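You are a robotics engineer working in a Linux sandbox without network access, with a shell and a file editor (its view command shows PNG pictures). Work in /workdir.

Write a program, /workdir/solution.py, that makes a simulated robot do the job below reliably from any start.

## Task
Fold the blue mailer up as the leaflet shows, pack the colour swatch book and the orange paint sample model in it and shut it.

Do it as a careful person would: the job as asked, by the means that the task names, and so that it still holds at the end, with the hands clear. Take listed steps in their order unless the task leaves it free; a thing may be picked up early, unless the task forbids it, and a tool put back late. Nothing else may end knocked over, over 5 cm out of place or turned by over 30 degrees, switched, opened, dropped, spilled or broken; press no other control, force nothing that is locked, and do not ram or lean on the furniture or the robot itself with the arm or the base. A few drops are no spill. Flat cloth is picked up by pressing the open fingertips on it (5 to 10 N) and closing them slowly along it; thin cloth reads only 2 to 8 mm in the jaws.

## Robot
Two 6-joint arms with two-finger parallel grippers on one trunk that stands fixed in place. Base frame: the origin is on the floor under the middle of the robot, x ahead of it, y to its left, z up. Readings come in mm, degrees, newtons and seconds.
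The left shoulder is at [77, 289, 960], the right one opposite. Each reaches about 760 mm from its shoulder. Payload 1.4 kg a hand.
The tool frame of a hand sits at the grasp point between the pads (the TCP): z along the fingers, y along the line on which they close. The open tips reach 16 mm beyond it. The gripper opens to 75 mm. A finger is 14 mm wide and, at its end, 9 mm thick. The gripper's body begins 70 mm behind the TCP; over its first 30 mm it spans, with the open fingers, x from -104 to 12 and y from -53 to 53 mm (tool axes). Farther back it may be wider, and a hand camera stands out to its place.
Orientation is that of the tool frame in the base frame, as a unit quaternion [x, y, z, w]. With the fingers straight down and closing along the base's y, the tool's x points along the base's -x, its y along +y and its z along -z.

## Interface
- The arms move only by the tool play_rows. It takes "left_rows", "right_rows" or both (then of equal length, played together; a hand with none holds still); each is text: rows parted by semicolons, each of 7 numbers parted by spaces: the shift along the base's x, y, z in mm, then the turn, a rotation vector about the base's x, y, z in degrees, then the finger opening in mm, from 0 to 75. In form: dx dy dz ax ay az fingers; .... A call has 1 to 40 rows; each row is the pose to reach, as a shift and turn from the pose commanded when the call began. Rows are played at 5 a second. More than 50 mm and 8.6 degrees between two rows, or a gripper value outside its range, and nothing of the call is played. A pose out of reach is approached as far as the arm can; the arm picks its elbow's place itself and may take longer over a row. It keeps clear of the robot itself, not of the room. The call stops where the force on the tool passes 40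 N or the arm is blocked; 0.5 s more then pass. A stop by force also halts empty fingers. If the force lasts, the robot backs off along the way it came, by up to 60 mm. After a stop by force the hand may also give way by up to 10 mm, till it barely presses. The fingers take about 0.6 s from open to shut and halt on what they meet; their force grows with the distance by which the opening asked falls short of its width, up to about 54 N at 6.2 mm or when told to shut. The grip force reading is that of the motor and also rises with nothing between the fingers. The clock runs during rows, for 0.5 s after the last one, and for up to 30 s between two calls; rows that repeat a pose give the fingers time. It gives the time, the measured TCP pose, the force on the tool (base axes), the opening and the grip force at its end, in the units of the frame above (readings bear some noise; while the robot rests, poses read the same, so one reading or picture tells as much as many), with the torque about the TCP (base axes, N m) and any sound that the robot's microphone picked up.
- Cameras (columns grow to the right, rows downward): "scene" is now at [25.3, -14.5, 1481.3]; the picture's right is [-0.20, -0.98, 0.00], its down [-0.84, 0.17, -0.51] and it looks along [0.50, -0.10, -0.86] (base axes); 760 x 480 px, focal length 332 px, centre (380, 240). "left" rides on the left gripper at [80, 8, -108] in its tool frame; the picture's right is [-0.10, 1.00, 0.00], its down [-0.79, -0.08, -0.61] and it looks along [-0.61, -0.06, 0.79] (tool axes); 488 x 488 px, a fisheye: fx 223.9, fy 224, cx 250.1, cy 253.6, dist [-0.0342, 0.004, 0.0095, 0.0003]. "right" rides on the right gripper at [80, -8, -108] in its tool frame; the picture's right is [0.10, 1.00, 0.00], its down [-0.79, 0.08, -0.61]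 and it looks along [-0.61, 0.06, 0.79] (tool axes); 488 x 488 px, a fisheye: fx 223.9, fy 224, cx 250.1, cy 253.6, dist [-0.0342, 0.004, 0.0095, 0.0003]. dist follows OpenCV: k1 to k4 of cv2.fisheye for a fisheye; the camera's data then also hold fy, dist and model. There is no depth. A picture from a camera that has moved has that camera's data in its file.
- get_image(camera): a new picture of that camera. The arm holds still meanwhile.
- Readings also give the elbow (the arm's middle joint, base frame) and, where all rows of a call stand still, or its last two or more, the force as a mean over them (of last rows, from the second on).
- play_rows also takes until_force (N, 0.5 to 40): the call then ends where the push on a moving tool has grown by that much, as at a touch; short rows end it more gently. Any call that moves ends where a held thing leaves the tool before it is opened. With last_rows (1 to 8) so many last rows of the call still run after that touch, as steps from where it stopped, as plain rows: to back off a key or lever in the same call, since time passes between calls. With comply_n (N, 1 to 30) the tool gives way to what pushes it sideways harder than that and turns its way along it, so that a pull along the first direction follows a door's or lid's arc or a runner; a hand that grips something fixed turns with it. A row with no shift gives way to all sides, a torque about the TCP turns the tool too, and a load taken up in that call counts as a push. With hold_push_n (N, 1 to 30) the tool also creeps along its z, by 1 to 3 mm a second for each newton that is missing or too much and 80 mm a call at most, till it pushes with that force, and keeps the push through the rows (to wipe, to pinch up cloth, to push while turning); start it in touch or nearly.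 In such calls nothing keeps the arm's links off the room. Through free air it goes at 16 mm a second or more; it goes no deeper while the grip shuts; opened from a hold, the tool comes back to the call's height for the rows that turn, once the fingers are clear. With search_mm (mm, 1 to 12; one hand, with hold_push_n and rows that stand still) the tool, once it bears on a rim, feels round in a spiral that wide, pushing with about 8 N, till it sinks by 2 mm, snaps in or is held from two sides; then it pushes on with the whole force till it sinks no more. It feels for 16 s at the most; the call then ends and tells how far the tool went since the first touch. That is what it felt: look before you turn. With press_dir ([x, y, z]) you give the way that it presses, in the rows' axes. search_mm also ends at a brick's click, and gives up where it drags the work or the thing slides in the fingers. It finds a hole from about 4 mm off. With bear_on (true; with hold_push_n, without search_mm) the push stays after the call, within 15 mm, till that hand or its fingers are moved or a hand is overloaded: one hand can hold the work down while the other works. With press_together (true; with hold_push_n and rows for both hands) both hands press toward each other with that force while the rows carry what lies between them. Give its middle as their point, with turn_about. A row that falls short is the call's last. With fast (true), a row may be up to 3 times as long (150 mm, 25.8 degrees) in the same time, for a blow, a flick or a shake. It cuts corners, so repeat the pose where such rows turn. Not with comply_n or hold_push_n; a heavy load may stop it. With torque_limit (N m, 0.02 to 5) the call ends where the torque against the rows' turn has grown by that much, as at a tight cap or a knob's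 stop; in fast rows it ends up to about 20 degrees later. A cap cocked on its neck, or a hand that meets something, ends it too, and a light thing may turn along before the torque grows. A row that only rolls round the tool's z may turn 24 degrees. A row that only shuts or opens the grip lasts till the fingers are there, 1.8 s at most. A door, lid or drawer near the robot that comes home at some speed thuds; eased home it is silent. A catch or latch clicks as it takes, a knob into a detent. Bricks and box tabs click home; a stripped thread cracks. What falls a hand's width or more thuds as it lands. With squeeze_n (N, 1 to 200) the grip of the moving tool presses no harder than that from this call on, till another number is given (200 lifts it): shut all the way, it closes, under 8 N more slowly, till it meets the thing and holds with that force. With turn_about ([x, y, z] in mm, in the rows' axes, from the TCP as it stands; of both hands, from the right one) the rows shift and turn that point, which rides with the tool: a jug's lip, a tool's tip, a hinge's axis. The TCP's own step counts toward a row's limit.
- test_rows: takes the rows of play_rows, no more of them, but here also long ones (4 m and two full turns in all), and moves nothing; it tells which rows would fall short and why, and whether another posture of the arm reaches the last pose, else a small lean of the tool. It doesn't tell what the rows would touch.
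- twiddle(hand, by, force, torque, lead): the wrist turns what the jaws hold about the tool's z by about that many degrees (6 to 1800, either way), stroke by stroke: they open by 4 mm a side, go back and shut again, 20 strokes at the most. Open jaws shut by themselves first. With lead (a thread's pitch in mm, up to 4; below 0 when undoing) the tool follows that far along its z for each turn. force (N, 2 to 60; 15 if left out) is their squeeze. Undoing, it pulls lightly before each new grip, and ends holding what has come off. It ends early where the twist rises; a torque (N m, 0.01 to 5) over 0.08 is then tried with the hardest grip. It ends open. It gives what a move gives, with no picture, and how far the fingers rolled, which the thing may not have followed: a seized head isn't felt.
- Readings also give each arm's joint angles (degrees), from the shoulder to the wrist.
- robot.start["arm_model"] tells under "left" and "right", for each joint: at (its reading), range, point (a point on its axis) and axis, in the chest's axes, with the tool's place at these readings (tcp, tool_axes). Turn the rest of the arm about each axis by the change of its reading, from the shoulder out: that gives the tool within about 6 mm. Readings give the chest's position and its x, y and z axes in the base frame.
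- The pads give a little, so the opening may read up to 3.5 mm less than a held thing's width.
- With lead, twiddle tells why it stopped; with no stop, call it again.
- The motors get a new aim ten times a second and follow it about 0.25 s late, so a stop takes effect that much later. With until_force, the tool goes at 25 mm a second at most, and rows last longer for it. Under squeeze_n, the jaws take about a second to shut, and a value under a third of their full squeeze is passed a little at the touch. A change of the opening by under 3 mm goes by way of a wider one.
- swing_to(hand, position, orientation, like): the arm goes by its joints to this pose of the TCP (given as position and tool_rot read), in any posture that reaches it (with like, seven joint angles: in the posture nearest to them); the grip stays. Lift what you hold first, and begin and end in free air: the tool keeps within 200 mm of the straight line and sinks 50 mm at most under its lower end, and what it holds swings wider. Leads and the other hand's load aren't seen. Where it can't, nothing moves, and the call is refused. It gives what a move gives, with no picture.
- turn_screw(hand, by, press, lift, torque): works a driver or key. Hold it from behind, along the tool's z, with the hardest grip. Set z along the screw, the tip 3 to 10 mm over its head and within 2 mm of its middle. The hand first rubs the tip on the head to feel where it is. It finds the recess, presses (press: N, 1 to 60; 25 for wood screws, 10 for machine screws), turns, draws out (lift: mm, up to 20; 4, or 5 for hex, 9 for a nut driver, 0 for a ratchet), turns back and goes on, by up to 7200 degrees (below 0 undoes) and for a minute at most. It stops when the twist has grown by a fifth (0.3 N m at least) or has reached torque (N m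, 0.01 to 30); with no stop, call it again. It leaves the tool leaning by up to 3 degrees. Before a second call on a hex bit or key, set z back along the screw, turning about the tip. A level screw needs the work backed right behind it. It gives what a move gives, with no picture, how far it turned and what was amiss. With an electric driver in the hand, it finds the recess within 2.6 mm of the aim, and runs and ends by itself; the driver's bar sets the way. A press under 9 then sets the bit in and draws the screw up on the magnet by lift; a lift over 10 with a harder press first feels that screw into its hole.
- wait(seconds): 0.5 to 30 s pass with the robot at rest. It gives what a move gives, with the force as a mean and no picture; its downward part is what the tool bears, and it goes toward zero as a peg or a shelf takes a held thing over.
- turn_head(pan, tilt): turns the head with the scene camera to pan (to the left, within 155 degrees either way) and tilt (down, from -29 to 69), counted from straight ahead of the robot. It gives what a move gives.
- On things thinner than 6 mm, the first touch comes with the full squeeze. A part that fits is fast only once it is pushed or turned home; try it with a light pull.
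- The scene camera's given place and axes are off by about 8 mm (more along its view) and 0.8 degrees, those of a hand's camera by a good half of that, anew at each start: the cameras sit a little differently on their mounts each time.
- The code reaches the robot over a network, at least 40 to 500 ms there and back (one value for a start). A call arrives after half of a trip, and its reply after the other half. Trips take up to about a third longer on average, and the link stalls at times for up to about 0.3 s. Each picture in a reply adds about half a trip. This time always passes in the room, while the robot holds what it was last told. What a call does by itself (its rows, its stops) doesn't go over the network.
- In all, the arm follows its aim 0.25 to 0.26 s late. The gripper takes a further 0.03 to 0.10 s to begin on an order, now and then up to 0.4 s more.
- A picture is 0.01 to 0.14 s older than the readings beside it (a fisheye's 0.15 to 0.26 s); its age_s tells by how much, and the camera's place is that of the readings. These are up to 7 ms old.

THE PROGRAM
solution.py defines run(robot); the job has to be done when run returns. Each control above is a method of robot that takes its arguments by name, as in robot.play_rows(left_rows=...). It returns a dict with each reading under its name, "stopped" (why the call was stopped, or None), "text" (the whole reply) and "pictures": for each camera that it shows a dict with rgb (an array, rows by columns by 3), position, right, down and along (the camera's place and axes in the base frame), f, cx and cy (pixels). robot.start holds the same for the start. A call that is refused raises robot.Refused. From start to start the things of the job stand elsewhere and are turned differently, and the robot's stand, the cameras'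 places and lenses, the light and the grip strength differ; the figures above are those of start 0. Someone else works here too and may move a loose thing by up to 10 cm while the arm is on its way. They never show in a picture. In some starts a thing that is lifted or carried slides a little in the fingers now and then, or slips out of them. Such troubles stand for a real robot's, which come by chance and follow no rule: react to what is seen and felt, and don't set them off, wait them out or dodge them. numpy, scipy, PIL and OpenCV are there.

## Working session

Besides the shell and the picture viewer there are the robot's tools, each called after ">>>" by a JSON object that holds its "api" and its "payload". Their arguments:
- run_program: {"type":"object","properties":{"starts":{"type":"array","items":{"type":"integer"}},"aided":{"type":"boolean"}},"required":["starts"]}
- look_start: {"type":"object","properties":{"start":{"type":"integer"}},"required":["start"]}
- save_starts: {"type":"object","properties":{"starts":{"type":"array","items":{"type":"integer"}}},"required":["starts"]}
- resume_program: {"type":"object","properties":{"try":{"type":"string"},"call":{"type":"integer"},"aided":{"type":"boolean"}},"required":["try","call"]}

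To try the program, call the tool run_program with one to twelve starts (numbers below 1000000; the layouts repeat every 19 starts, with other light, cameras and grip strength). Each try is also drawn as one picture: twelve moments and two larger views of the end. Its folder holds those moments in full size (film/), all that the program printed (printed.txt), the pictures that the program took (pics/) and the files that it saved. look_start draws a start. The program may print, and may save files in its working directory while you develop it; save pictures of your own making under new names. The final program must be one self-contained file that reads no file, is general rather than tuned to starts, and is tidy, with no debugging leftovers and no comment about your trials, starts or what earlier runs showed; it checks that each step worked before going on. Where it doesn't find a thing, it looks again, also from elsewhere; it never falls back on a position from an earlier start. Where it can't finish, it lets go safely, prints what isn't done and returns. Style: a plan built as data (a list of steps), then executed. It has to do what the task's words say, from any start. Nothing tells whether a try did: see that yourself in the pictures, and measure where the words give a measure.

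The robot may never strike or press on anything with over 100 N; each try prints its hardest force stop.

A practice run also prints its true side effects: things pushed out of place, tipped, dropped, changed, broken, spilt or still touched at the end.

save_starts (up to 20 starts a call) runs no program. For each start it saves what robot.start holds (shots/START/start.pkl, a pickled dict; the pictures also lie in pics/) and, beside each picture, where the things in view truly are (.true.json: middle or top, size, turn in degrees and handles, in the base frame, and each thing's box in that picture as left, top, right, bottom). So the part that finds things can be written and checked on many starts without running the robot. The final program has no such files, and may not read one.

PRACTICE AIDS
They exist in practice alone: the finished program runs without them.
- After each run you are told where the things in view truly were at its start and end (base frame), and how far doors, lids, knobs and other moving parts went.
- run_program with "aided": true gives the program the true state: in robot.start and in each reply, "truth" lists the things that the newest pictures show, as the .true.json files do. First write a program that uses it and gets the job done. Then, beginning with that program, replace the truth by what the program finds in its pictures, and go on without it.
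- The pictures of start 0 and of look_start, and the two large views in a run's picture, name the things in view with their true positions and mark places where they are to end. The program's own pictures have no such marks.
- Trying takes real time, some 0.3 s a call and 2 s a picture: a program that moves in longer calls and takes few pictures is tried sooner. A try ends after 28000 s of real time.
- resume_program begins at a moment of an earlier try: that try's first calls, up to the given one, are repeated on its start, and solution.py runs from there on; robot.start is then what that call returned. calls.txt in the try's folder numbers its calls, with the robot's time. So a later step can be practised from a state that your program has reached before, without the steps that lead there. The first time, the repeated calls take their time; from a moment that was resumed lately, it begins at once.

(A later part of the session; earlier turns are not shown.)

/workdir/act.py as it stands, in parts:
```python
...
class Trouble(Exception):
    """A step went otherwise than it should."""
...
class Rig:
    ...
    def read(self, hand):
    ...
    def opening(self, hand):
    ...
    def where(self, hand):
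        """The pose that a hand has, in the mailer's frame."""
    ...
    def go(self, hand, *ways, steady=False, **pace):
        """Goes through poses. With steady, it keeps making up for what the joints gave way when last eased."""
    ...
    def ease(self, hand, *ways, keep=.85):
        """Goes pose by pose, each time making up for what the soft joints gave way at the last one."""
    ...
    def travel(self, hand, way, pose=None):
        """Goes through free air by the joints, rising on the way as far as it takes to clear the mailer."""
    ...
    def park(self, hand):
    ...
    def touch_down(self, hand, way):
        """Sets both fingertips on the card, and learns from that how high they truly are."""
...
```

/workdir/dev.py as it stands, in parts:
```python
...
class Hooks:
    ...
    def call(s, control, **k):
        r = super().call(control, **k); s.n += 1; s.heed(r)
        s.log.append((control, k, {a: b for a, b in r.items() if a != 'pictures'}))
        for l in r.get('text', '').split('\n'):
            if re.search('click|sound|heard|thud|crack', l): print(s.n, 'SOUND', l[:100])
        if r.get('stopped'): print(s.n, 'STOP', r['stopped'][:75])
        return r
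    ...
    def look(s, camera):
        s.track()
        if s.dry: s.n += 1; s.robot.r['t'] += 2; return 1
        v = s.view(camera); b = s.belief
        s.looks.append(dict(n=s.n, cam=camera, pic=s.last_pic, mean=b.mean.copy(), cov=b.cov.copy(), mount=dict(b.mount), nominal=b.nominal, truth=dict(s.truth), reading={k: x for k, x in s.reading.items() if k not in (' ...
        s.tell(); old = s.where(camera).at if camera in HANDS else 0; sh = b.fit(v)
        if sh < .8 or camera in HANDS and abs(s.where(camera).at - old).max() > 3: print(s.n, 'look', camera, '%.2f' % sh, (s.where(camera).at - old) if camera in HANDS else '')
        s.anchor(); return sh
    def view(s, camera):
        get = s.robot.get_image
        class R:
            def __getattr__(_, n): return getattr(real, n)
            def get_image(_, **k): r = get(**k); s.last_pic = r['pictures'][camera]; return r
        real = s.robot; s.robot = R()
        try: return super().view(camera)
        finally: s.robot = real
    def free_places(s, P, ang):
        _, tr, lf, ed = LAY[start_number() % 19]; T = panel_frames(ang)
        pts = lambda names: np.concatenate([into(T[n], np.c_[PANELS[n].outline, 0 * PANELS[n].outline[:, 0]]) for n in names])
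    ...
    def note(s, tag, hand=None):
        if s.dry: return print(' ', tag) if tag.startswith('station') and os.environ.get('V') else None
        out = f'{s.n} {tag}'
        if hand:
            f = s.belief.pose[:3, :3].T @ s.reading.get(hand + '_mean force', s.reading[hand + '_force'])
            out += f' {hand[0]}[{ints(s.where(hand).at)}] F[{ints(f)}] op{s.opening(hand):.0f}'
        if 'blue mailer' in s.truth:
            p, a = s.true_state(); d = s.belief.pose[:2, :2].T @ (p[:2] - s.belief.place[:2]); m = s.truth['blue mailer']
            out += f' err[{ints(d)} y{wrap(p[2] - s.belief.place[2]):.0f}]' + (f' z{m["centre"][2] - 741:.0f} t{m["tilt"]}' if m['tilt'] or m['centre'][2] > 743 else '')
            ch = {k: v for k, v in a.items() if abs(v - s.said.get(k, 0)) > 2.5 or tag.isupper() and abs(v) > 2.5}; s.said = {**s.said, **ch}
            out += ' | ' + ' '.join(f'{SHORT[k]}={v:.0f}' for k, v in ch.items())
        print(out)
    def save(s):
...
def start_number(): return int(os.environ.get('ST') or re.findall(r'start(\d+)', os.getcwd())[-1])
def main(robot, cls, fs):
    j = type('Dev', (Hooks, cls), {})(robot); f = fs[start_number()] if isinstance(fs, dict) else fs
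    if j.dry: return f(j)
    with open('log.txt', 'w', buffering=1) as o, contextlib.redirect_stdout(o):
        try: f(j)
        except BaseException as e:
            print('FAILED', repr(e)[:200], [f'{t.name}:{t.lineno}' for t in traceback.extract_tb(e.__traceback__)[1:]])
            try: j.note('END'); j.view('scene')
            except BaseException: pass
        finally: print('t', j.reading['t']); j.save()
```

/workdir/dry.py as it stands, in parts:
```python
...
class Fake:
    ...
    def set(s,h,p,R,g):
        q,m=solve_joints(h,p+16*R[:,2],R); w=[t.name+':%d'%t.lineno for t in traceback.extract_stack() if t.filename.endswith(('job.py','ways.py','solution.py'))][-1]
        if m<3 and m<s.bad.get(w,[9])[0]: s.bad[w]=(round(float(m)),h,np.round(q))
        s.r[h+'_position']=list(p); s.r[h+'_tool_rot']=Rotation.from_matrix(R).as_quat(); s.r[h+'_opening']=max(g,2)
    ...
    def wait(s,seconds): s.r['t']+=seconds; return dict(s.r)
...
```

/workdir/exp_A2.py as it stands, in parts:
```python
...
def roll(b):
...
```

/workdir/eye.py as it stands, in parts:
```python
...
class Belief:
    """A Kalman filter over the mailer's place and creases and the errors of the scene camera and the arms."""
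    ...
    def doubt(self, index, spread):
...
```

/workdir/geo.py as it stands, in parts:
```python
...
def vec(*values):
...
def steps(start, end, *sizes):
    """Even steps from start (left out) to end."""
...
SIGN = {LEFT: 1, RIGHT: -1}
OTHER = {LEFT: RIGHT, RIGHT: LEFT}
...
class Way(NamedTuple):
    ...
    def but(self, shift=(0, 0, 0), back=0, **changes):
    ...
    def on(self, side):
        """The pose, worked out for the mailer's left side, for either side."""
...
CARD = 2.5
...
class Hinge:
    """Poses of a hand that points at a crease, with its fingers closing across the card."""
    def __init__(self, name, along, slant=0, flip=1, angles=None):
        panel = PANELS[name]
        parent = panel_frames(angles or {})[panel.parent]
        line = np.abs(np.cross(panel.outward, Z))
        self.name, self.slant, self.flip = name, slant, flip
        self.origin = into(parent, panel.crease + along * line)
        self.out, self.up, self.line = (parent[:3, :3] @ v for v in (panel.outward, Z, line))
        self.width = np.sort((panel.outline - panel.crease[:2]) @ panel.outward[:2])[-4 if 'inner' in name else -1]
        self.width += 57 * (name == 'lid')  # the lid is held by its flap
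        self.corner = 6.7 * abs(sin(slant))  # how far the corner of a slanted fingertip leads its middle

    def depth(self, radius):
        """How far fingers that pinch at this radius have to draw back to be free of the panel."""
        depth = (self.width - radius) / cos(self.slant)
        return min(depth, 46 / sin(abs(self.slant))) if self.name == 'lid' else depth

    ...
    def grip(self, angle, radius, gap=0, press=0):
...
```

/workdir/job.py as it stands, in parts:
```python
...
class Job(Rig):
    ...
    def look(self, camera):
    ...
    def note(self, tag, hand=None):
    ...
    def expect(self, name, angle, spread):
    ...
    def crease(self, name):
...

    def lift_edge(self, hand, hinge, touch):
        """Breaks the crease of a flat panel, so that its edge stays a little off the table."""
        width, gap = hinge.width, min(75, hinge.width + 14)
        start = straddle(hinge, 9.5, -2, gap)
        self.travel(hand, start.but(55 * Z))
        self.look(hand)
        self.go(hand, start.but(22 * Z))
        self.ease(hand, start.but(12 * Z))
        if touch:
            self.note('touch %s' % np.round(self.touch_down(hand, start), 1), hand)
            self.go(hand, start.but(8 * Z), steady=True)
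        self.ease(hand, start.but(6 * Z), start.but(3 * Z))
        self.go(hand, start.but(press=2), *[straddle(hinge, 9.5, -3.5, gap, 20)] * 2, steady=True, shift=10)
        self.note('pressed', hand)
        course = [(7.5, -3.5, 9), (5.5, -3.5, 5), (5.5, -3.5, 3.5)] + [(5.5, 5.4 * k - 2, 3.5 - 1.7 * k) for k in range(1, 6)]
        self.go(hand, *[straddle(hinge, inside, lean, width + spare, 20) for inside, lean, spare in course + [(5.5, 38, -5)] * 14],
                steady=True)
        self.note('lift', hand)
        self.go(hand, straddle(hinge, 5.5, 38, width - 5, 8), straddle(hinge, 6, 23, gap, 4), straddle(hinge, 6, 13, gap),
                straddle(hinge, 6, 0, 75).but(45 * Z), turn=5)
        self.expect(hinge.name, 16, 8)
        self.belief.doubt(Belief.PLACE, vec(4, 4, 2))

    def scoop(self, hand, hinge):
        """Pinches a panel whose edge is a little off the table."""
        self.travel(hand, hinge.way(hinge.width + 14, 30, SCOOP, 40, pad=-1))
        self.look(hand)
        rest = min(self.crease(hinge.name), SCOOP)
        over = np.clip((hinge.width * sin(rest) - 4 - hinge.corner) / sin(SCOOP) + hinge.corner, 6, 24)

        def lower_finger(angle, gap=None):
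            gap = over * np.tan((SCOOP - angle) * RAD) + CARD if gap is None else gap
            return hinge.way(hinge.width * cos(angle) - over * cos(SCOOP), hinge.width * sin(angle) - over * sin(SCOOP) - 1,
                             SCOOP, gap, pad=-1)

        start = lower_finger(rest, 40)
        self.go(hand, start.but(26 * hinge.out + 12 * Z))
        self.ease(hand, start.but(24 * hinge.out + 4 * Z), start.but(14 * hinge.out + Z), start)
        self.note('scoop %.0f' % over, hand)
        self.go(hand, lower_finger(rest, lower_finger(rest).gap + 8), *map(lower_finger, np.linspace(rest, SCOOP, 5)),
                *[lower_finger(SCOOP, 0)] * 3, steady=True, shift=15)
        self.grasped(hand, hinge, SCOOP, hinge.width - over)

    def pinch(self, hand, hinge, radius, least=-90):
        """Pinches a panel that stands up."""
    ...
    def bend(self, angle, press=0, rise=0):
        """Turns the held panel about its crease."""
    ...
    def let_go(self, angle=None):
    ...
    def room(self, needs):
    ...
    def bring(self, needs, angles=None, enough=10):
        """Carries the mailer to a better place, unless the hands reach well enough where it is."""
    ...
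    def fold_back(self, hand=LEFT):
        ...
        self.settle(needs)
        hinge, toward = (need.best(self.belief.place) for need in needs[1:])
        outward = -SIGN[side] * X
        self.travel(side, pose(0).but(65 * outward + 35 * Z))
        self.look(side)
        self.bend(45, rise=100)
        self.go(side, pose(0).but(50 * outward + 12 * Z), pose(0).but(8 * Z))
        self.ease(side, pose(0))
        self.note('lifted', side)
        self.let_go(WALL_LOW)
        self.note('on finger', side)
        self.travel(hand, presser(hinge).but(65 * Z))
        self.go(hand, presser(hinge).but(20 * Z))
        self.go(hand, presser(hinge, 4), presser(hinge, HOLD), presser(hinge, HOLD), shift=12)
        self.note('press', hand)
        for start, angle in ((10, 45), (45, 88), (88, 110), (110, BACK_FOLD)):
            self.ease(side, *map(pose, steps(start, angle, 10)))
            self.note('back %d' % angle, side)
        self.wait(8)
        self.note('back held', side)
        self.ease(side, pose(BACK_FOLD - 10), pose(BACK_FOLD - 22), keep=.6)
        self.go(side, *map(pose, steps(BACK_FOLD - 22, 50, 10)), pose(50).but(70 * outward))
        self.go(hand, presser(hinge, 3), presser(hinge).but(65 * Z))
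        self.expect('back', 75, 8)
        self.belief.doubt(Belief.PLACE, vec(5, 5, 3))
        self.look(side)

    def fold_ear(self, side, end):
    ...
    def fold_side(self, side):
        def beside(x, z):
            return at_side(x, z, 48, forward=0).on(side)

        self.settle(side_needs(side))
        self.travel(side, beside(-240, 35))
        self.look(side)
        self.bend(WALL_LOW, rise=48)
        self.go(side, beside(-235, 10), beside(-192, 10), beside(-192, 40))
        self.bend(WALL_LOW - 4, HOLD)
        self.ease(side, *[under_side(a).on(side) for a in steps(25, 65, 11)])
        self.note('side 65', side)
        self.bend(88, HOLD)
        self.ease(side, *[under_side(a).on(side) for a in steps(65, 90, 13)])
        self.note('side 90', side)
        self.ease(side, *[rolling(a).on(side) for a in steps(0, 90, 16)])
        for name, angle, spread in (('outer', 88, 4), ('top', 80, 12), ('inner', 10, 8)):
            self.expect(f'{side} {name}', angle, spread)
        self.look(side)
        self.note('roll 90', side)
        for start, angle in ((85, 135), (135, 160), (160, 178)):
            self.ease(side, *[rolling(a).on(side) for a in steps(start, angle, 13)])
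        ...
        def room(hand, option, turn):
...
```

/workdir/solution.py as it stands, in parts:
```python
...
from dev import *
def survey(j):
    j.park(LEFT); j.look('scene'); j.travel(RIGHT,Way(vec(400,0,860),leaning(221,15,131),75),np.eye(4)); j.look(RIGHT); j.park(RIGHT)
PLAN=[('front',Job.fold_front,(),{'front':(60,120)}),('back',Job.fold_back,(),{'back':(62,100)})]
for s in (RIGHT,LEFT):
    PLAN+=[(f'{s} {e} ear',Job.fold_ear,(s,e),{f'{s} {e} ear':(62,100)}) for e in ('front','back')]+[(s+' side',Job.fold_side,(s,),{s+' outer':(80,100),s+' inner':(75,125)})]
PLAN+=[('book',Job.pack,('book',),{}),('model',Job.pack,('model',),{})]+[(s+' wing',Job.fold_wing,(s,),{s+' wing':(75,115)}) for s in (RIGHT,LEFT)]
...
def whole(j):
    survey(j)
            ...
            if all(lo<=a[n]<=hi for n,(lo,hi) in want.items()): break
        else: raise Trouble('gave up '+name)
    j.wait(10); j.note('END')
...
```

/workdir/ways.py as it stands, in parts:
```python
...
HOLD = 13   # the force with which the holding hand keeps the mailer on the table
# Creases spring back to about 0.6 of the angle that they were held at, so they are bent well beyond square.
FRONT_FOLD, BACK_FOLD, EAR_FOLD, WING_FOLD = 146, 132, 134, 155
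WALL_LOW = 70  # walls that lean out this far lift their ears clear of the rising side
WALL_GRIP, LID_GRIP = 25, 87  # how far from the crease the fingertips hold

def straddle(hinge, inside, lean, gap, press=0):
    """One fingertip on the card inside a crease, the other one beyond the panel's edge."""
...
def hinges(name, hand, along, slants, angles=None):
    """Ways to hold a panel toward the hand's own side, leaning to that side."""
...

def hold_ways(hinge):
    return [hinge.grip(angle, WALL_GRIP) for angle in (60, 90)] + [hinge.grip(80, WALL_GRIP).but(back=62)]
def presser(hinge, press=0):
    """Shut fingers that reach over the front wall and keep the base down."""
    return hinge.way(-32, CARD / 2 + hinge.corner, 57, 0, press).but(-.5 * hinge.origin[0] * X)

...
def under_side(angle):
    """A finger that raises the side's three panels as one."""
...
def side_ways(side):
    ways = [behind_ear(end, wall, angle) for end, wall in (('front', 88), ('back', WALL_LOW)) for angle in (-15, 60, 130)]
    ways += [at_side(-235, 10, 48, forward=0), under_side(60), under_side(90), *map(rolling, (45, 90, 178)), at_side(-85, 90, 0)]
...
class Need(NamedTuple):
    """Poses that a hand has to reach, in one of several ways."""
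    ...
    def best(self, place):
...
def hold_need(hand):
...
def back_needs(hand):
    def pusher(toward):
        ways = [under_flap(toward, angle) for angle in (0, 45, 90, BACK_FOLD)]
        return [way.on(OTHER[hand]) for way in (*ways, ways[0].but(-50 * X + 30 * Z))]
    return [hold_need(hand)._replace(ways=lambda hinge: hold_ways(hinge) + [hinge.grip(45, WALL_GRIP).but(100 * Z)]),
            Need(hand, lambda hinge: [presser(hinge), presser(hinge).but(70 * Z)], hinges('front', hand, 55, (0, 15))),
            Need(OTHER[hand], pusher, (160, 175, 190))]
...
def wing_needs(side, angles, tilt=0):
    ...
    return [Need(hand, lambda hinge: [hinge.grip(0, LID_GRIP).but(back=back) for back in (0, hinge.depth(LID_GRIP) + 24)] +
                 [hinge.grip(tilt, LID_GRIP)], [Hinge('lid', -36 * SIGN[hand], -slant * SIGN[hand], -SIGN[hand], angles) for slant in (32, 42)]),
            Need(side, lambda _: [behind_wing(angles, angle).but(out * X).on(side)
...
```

View /workdir/v/m.png

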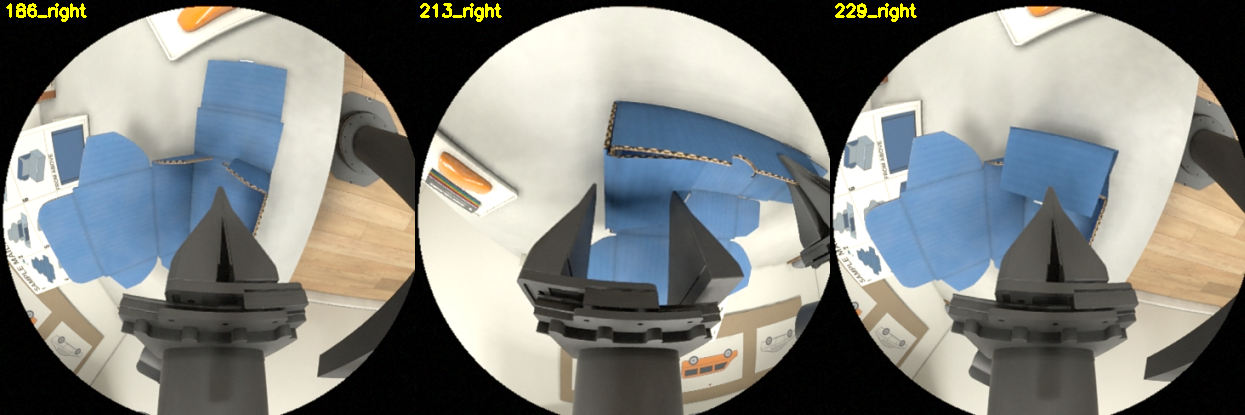

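```bash
cd /workdir
python3 - <<'E'
s=open('job.py').read()
a=s.index("    def lift_edge("); b=s.index("    def scoop(")
s=s[:a]+'''    def lift_edge(self, hand, hinge, touch):
        """Breaks the crease of a flat panel, so that its edge stays a little off the table."""
        def pose(lean, gap, press=0):
            return straddle(hinge, 8, lean, gap, press)

        start = pose(-2, 75)
        self.travel(hand, start.but(55 * Z))
        self.look(hand)
        self.go(hand, start.but(22 * Z))
        self.ease(hand, start.but(12 * Z))
        for _ in range(3 * touch):
            misses = self.touch_down(hand, start)
            self.note('touch %s' % np.round(misses, 1), hand)
            self.go(hand, start.but(9 * Z), steady=True)
            if np.abs(misses).max() < 4:
                break
        self.ease(hand, start.but(6 * Z), start.but(3 * Z))
        self.go(hand, start.but(press=2), *[pose(-self.V['lean'], 75, 20)] * 2, steady=True, shift=10)

        def squeezing(lean, width):
            way = pose(lean, width, 20)
            return way._replace(at=way.tip, pad=0, gap=0)

        self.go(hand, *[squeezing(-self.V['lean'], hinge.width + 8)] * 3, steady=True, squeeze_n=self.V['squeeze'])
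        width = self.opening(hand)
        self.note('squeezed %.1f' % self.reading[hand + '_finger_force'], hand)
        if width > hinge.width - 4:
            self.go(hand, *[squeezing(lean, width) for lean in (*steps(-3, 40, 6), *[40] * 6)], steady=True)
            self.note('lift %.1f' % self.reading[hand + '_finger_force'], hand)
            self.go(hand, pose(40, 75, 8), pose(25, 75, 4), pose(13, 75), pose(0, 75).but(45 * Z), turn=5, squeeze_n=200)
            self.expect(hinge.name, 20, 8)
        else:
            self.go(hand, squeezing(0, width).but(press=0), squeezing(0, width).but(20 * Z, press=0), start.but(45 * Z), squeeze_n=200)
        self.belief.doubt(Belief.PLACE, vec(6, 6, 3))

'''+s[b:]
s=s.replace("""        for start, angle in ((10, 45), (45, 88), (88, 110), (110, BACK_FOLD)):
            self.ease(side, *map(pose, steps(start, angle, 10)))
            self.note('back %d' % angle, side)
        self.wait(8)
        self.note('back held', side)
        self.ease(side, pose(BACK_FOLD - 10), pose(BACK_FOLD - 22), keep=.6)
        self.go(side, *map(pose, steps(BACK_FOLD - 22, 50, 10)), pose(50).but(70 * outward))
""","""        self.ease(side, *map(pose, steps(10, BACK_RAISE, 12)))
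        self.wait(3)
        self.note('back held', side)
        self.go(side, *map(pose, steps(BACK_RAISE, 45, 10)), pose(45).but(70 * outward))
""")
s=s.replace("""        self.expect('back', 75, 8)
        self.belief.doubt(Belief.PLACE, vec(5, 5, 3))
        self.look(side)
""","""        self.expect('back', 60, 8)
        self.belief.doubt(Belief.PLACE, vec(5, 5, 3))
        self.look(side)

    def set_back(self):
        \"\"\"Bends the back wall far over, so that it stays up.\"\"\"
        def need(hand):
            return Need(hand, lambda hinge: [hinge.grip(self.crease('back'), BACK_GRIP).but(back=back) for back in (0, 95)],
                        lid_hinges('back', hand))

        first = max(map(need, HANDS), key=lambda need: self.room([need]))
        self.park(OTHER[first.hand])
        self.pinch(first.hand, first.best(self.belief.place), BACK_GRIP)
        self.bend(80)
        self.bring([Need(first.hand, lambda _: [self.hinge.grip(a, BACK_GRIP).but(back=back) for a, back in ((88, 95), (115, 0), (BACK_FOLD, 0))]),
                    hold_need(OTHER[first.hand])], {'front': 75, 'back': 80})
        self.bend(BACK_FOLD, 1)
        self.wait(8)
        self.note('back over', first.hand)
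        self.let_go(88)
        self.look(first.hand)
""")
s=s.replace("""        self.bend(WALL_LOW, rise=48)
        self.go(side, beside(-235, 10), beside(-192, 10), beside(-192, 40))
        self.bend(WALL_LOW - 4, HOLD)
        self.ease(side, *[under_side(a).on(side) for a in steps(25, 65, 11)])
""","""        firm = self.crease(OTHER[side] + ' outer') > 80
        self.bend(86 if firm else 64, rise=70)
        self.go(side, beside(-235, 18), beside(-188, 18))
        self.bend(88 if firm else 76, HOLD)
        self.ease(side, *[under_side(a).on(side) for a in steps(15, 65, 11)])
""")
s=s.replace("        self.note('side 90', side)\n","").replace("        self.note('lifted', side)\n","").replace("        self.note('on finger', side)\n","")
open('job.py','w').write(s)
s=open('ways.py').read()
s=s.replace("FRONT_FOLD, BACK_FOLD, EAR_FOLD, WING_FOLD = 146, 132, 134, 155","FRONT_FOLD, BACK_RAISE, BACK_FOLD, EAR_FOLD, WING_FOLD = 148, 116, 152, 150, 155")
s=s.replace("WALL_GRIP, LID_GRIP = 25, 87","WALL_GRIP, LID_GRIP, BACK_GRIP = 25, 87, 148")
s=s.replace("return hinge.way(-32, CARD / 2 + hinge.corner, 57, 0, press)","return hinge.way(-38, CARD / 2 + hinge.corner, 70, 0, press)")
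s=s.replace("for angle in (0, 45, 90, BACK_FOLD)]","for angle in (0, 45, 90, BACK_RAISE)]")
s=s.replace("hinges('front', hand, 55, (0, 15))),","hinges('front', hand, 55, (0,))),")
s=s.replace("[Hinge('lid', -36 * SIGN[hand], -slant * SIGN[hand], -SIGN[hand], angles) for slant in (32, 42)]),","lid_hinges('lid', hand, angles)),")
s=s.replace("def hold_ways(","""def lid_hinges(name, hand, angles=None):
    \"\"\"Ways to pinch the lid over the flap's corner, clear of the wing.\"\"\"
    return [Hinge(name, -36 * SIGN[hand], -slant * SIGN[hand], -SIGN[hand], angles) for slant in (32, 42)]


def hold_ways(""")
s=s.replace("(('front', 88), ('back', WALL_LOW)) for angle in (-15, 60, 130)]","(('front', 88), ('back', 78)) for angle in (-15, 60, EAR_FOLD)]")
open('ways.py','w').write(s)
s=open('geo.py').read()
s=s.replace("self.width += 57 * (name == 'lid')  # the lid is held by its flap","self.width += {'lid': 57, 'back': 157}.get(name, 0)  # these are held across the panels beyond them")
s=s.replace("if self.name == 'lid' else depth","if self.name in ('lid', 'back') else depth")
open('geo.py','w').write(s)
s=open('dev.py').read()
s=s.replace("if r.get('stopped'): print","if r.get('stopped') and 'left the tool' not in r['stopped']: print")
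s=s.replace("if sh < .8 or camera in HANDS and abs(s.where(camera).at - old).max() > 3:","if sh < .6 or camera in HANDS and abs(s.where(camera).at - old).max() > 7:")
s=s.replace("tag.startswith('station') and os.environ.get('V') else None\n","tag.startswith('station') and os.environ.get('V') else None\n        if tag.startswith('station'): return\n")
s=s.replace("        finally: print('t', j.reading['t']); j.save()","        finally:\n            print('t', j.reading['t']); j.save()\n            if not os.environ.get('SEE'): robot.turn_head(pan=150, tilt=-25)")
open('dev.py','w').write(s)
s=open('solution.py').read()
s=s.replace("('back',Job.fold_back,(),{'back':(62,100)})]","('back',Job.fold_back,(),{'back':(45,100)}),('set back',Job.set_back,(),{'back':(70,100)})]")
s=s.replace("    survey(j)\n","    j.V={0:dict(lean=4,squeeze=12),1:dict(lean=5.5,squeeze=12),2:dict(lean=4,squeeze=9),3:dict(lean=5.5,squeeze=15)}[{61:0,19:1,25:2,37:3}.get(start_number(),0)]\n    survey(j)\n")
s=s.replace("{f'{s} {e} ear':(62,100)}","{f'{s} {e} ear':(74,100)}")
s=s.replace("        else: raise Trouble('gave up '+name)","            if 'side' in name: raise Trouble('no lock')\n        else: raise Trouble('gave up '+name)")
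open('solution.py','w').write(s)
E
for k in 4 0 6 18; do V=1 timeout 100 python3 dry.py $k; done 2>&1 | cut -c1-170
```

```text
FAILED Trouble('the front panel stays flat') ['main:77', 'whole:15', 'fold_front:213', 'take:135']
4 dry 47 calls 89 s
FAILED Trouble('the front panel stays flat') ['main:77', 'whole:15', 'fold_front:213', 'take:135']
0 dry 47 calls 90 s
FAILED Trouble('the front panel stays flat') ['main:77', 'whole:15', 'fold_front:213', 'take:135']
6 dry 47 calls 89 s
FAILED Trouble('the front panel stays flat') ['main:77', 'whole:15', 'fold_front:213', 'take:135']
18 dry 47 calls 90 s
```

```bash
cd /workdir && wc -l *.py && cat solution.py
```

```text
   204 act.py
    74 box.py
    16 cal.py
    19 cal2.py
    13 calchk.py
    21 calchk2.py
    86 dev.py
    33 dry.py
     7 dump.py
    40 exp_A2.py
   282 eye.py
    32 fing.py
    41 flat.py
     6 frc.py
   300 geo.py
   458 job.py
     6 lay.py
   127 lib.py
    15 mont.py
    21 plan1.py
    26 solution.py
    17 st2.py
    12 st3.py
    12 t1.py
    12 top.py
    89 vis.py
   176 ways.py
    98 xp.py
    65 xq.py
   123 xr.py
  2431 total
import sys; sys.path.insert(0,'/workdir')
from dev import *
def survey(j):
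    j.park(LEFT); j.look('scene'); j.travel(RIGHT,Way(vec(400,0,860),leaning(221,15,131),75),np.eye(4)); j.look(RIGHT); j.park(RIGHT)
PLAN=[('front',Job.fold_front,(),{'front':(60,120)}),('back',Job.fold_back,(),{'back':(45,100)}),('set back',Job.set_back,(),{'back':(70,100)})]
for s in (RIGHT,LEFT):
    PLAN+=[(f'{s} {e} ear',Job.fold_ear,(s,e),{f'{s} {e} ear':(74,100)}) for e in ('front','back')]+[(s+' side',Job.fold_side,(s,),{s+' outer':(80,100),s+' inner':(75,125)})]
PLAN+=[('book',Job.pack,('book',),{}),('model',Job.pack,('model',),{})]+[(s+' wing',Job.fold_wing,(s,),{s+' wing':(75,115)}) for s in (RIGHT,LEFT)]
PLAN+=[('flap',Job.fold_flap,(),{}),('tuck',Job.tuck,(),{'flap':(85,130)}),('shut',Job.shut,(),{})]
def whole(j):
    j.V={0:dict(lean=4,squeeze=12),1:dict(lean=5.5,squeeze=12),2:dict(lean=4,squeeze=9),3:dict(lean=5.5,squeeze=15)}[{61:0,19:1,25:2,37:3}.get(start_number(),0)]
    survey(j)
    for name,f,args,want in PLAN:
        for k in range(2):
            try: f(j,*args)
            except Trouble as e:
                if j.dry: raise
                print('TROUBLE',name,str(e)[:60],[f'{t.name}:{t.lineno}' for t in traceback.extract_tb(e.__traceback__)[1:3]]); j.view('scene'); j.back_off(); j.look('scene'); j.note('AFTER')
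                if not want: continue
            if j.dry: break
            j.view('scene'); a=j.true_state()[1]; j.note(name.upper() if name in('left side','shut') else '== '+name)
            if all(lo<=a[n]<=hi for n,(lo,hi) in want.items()): break
            if 'side' in name: raise Trouble('no lock')
        else: raise Trouble('gave up '+name)
    j.wait(10); j.note('END')
def run(robot): main(robot,Job,whole)
```

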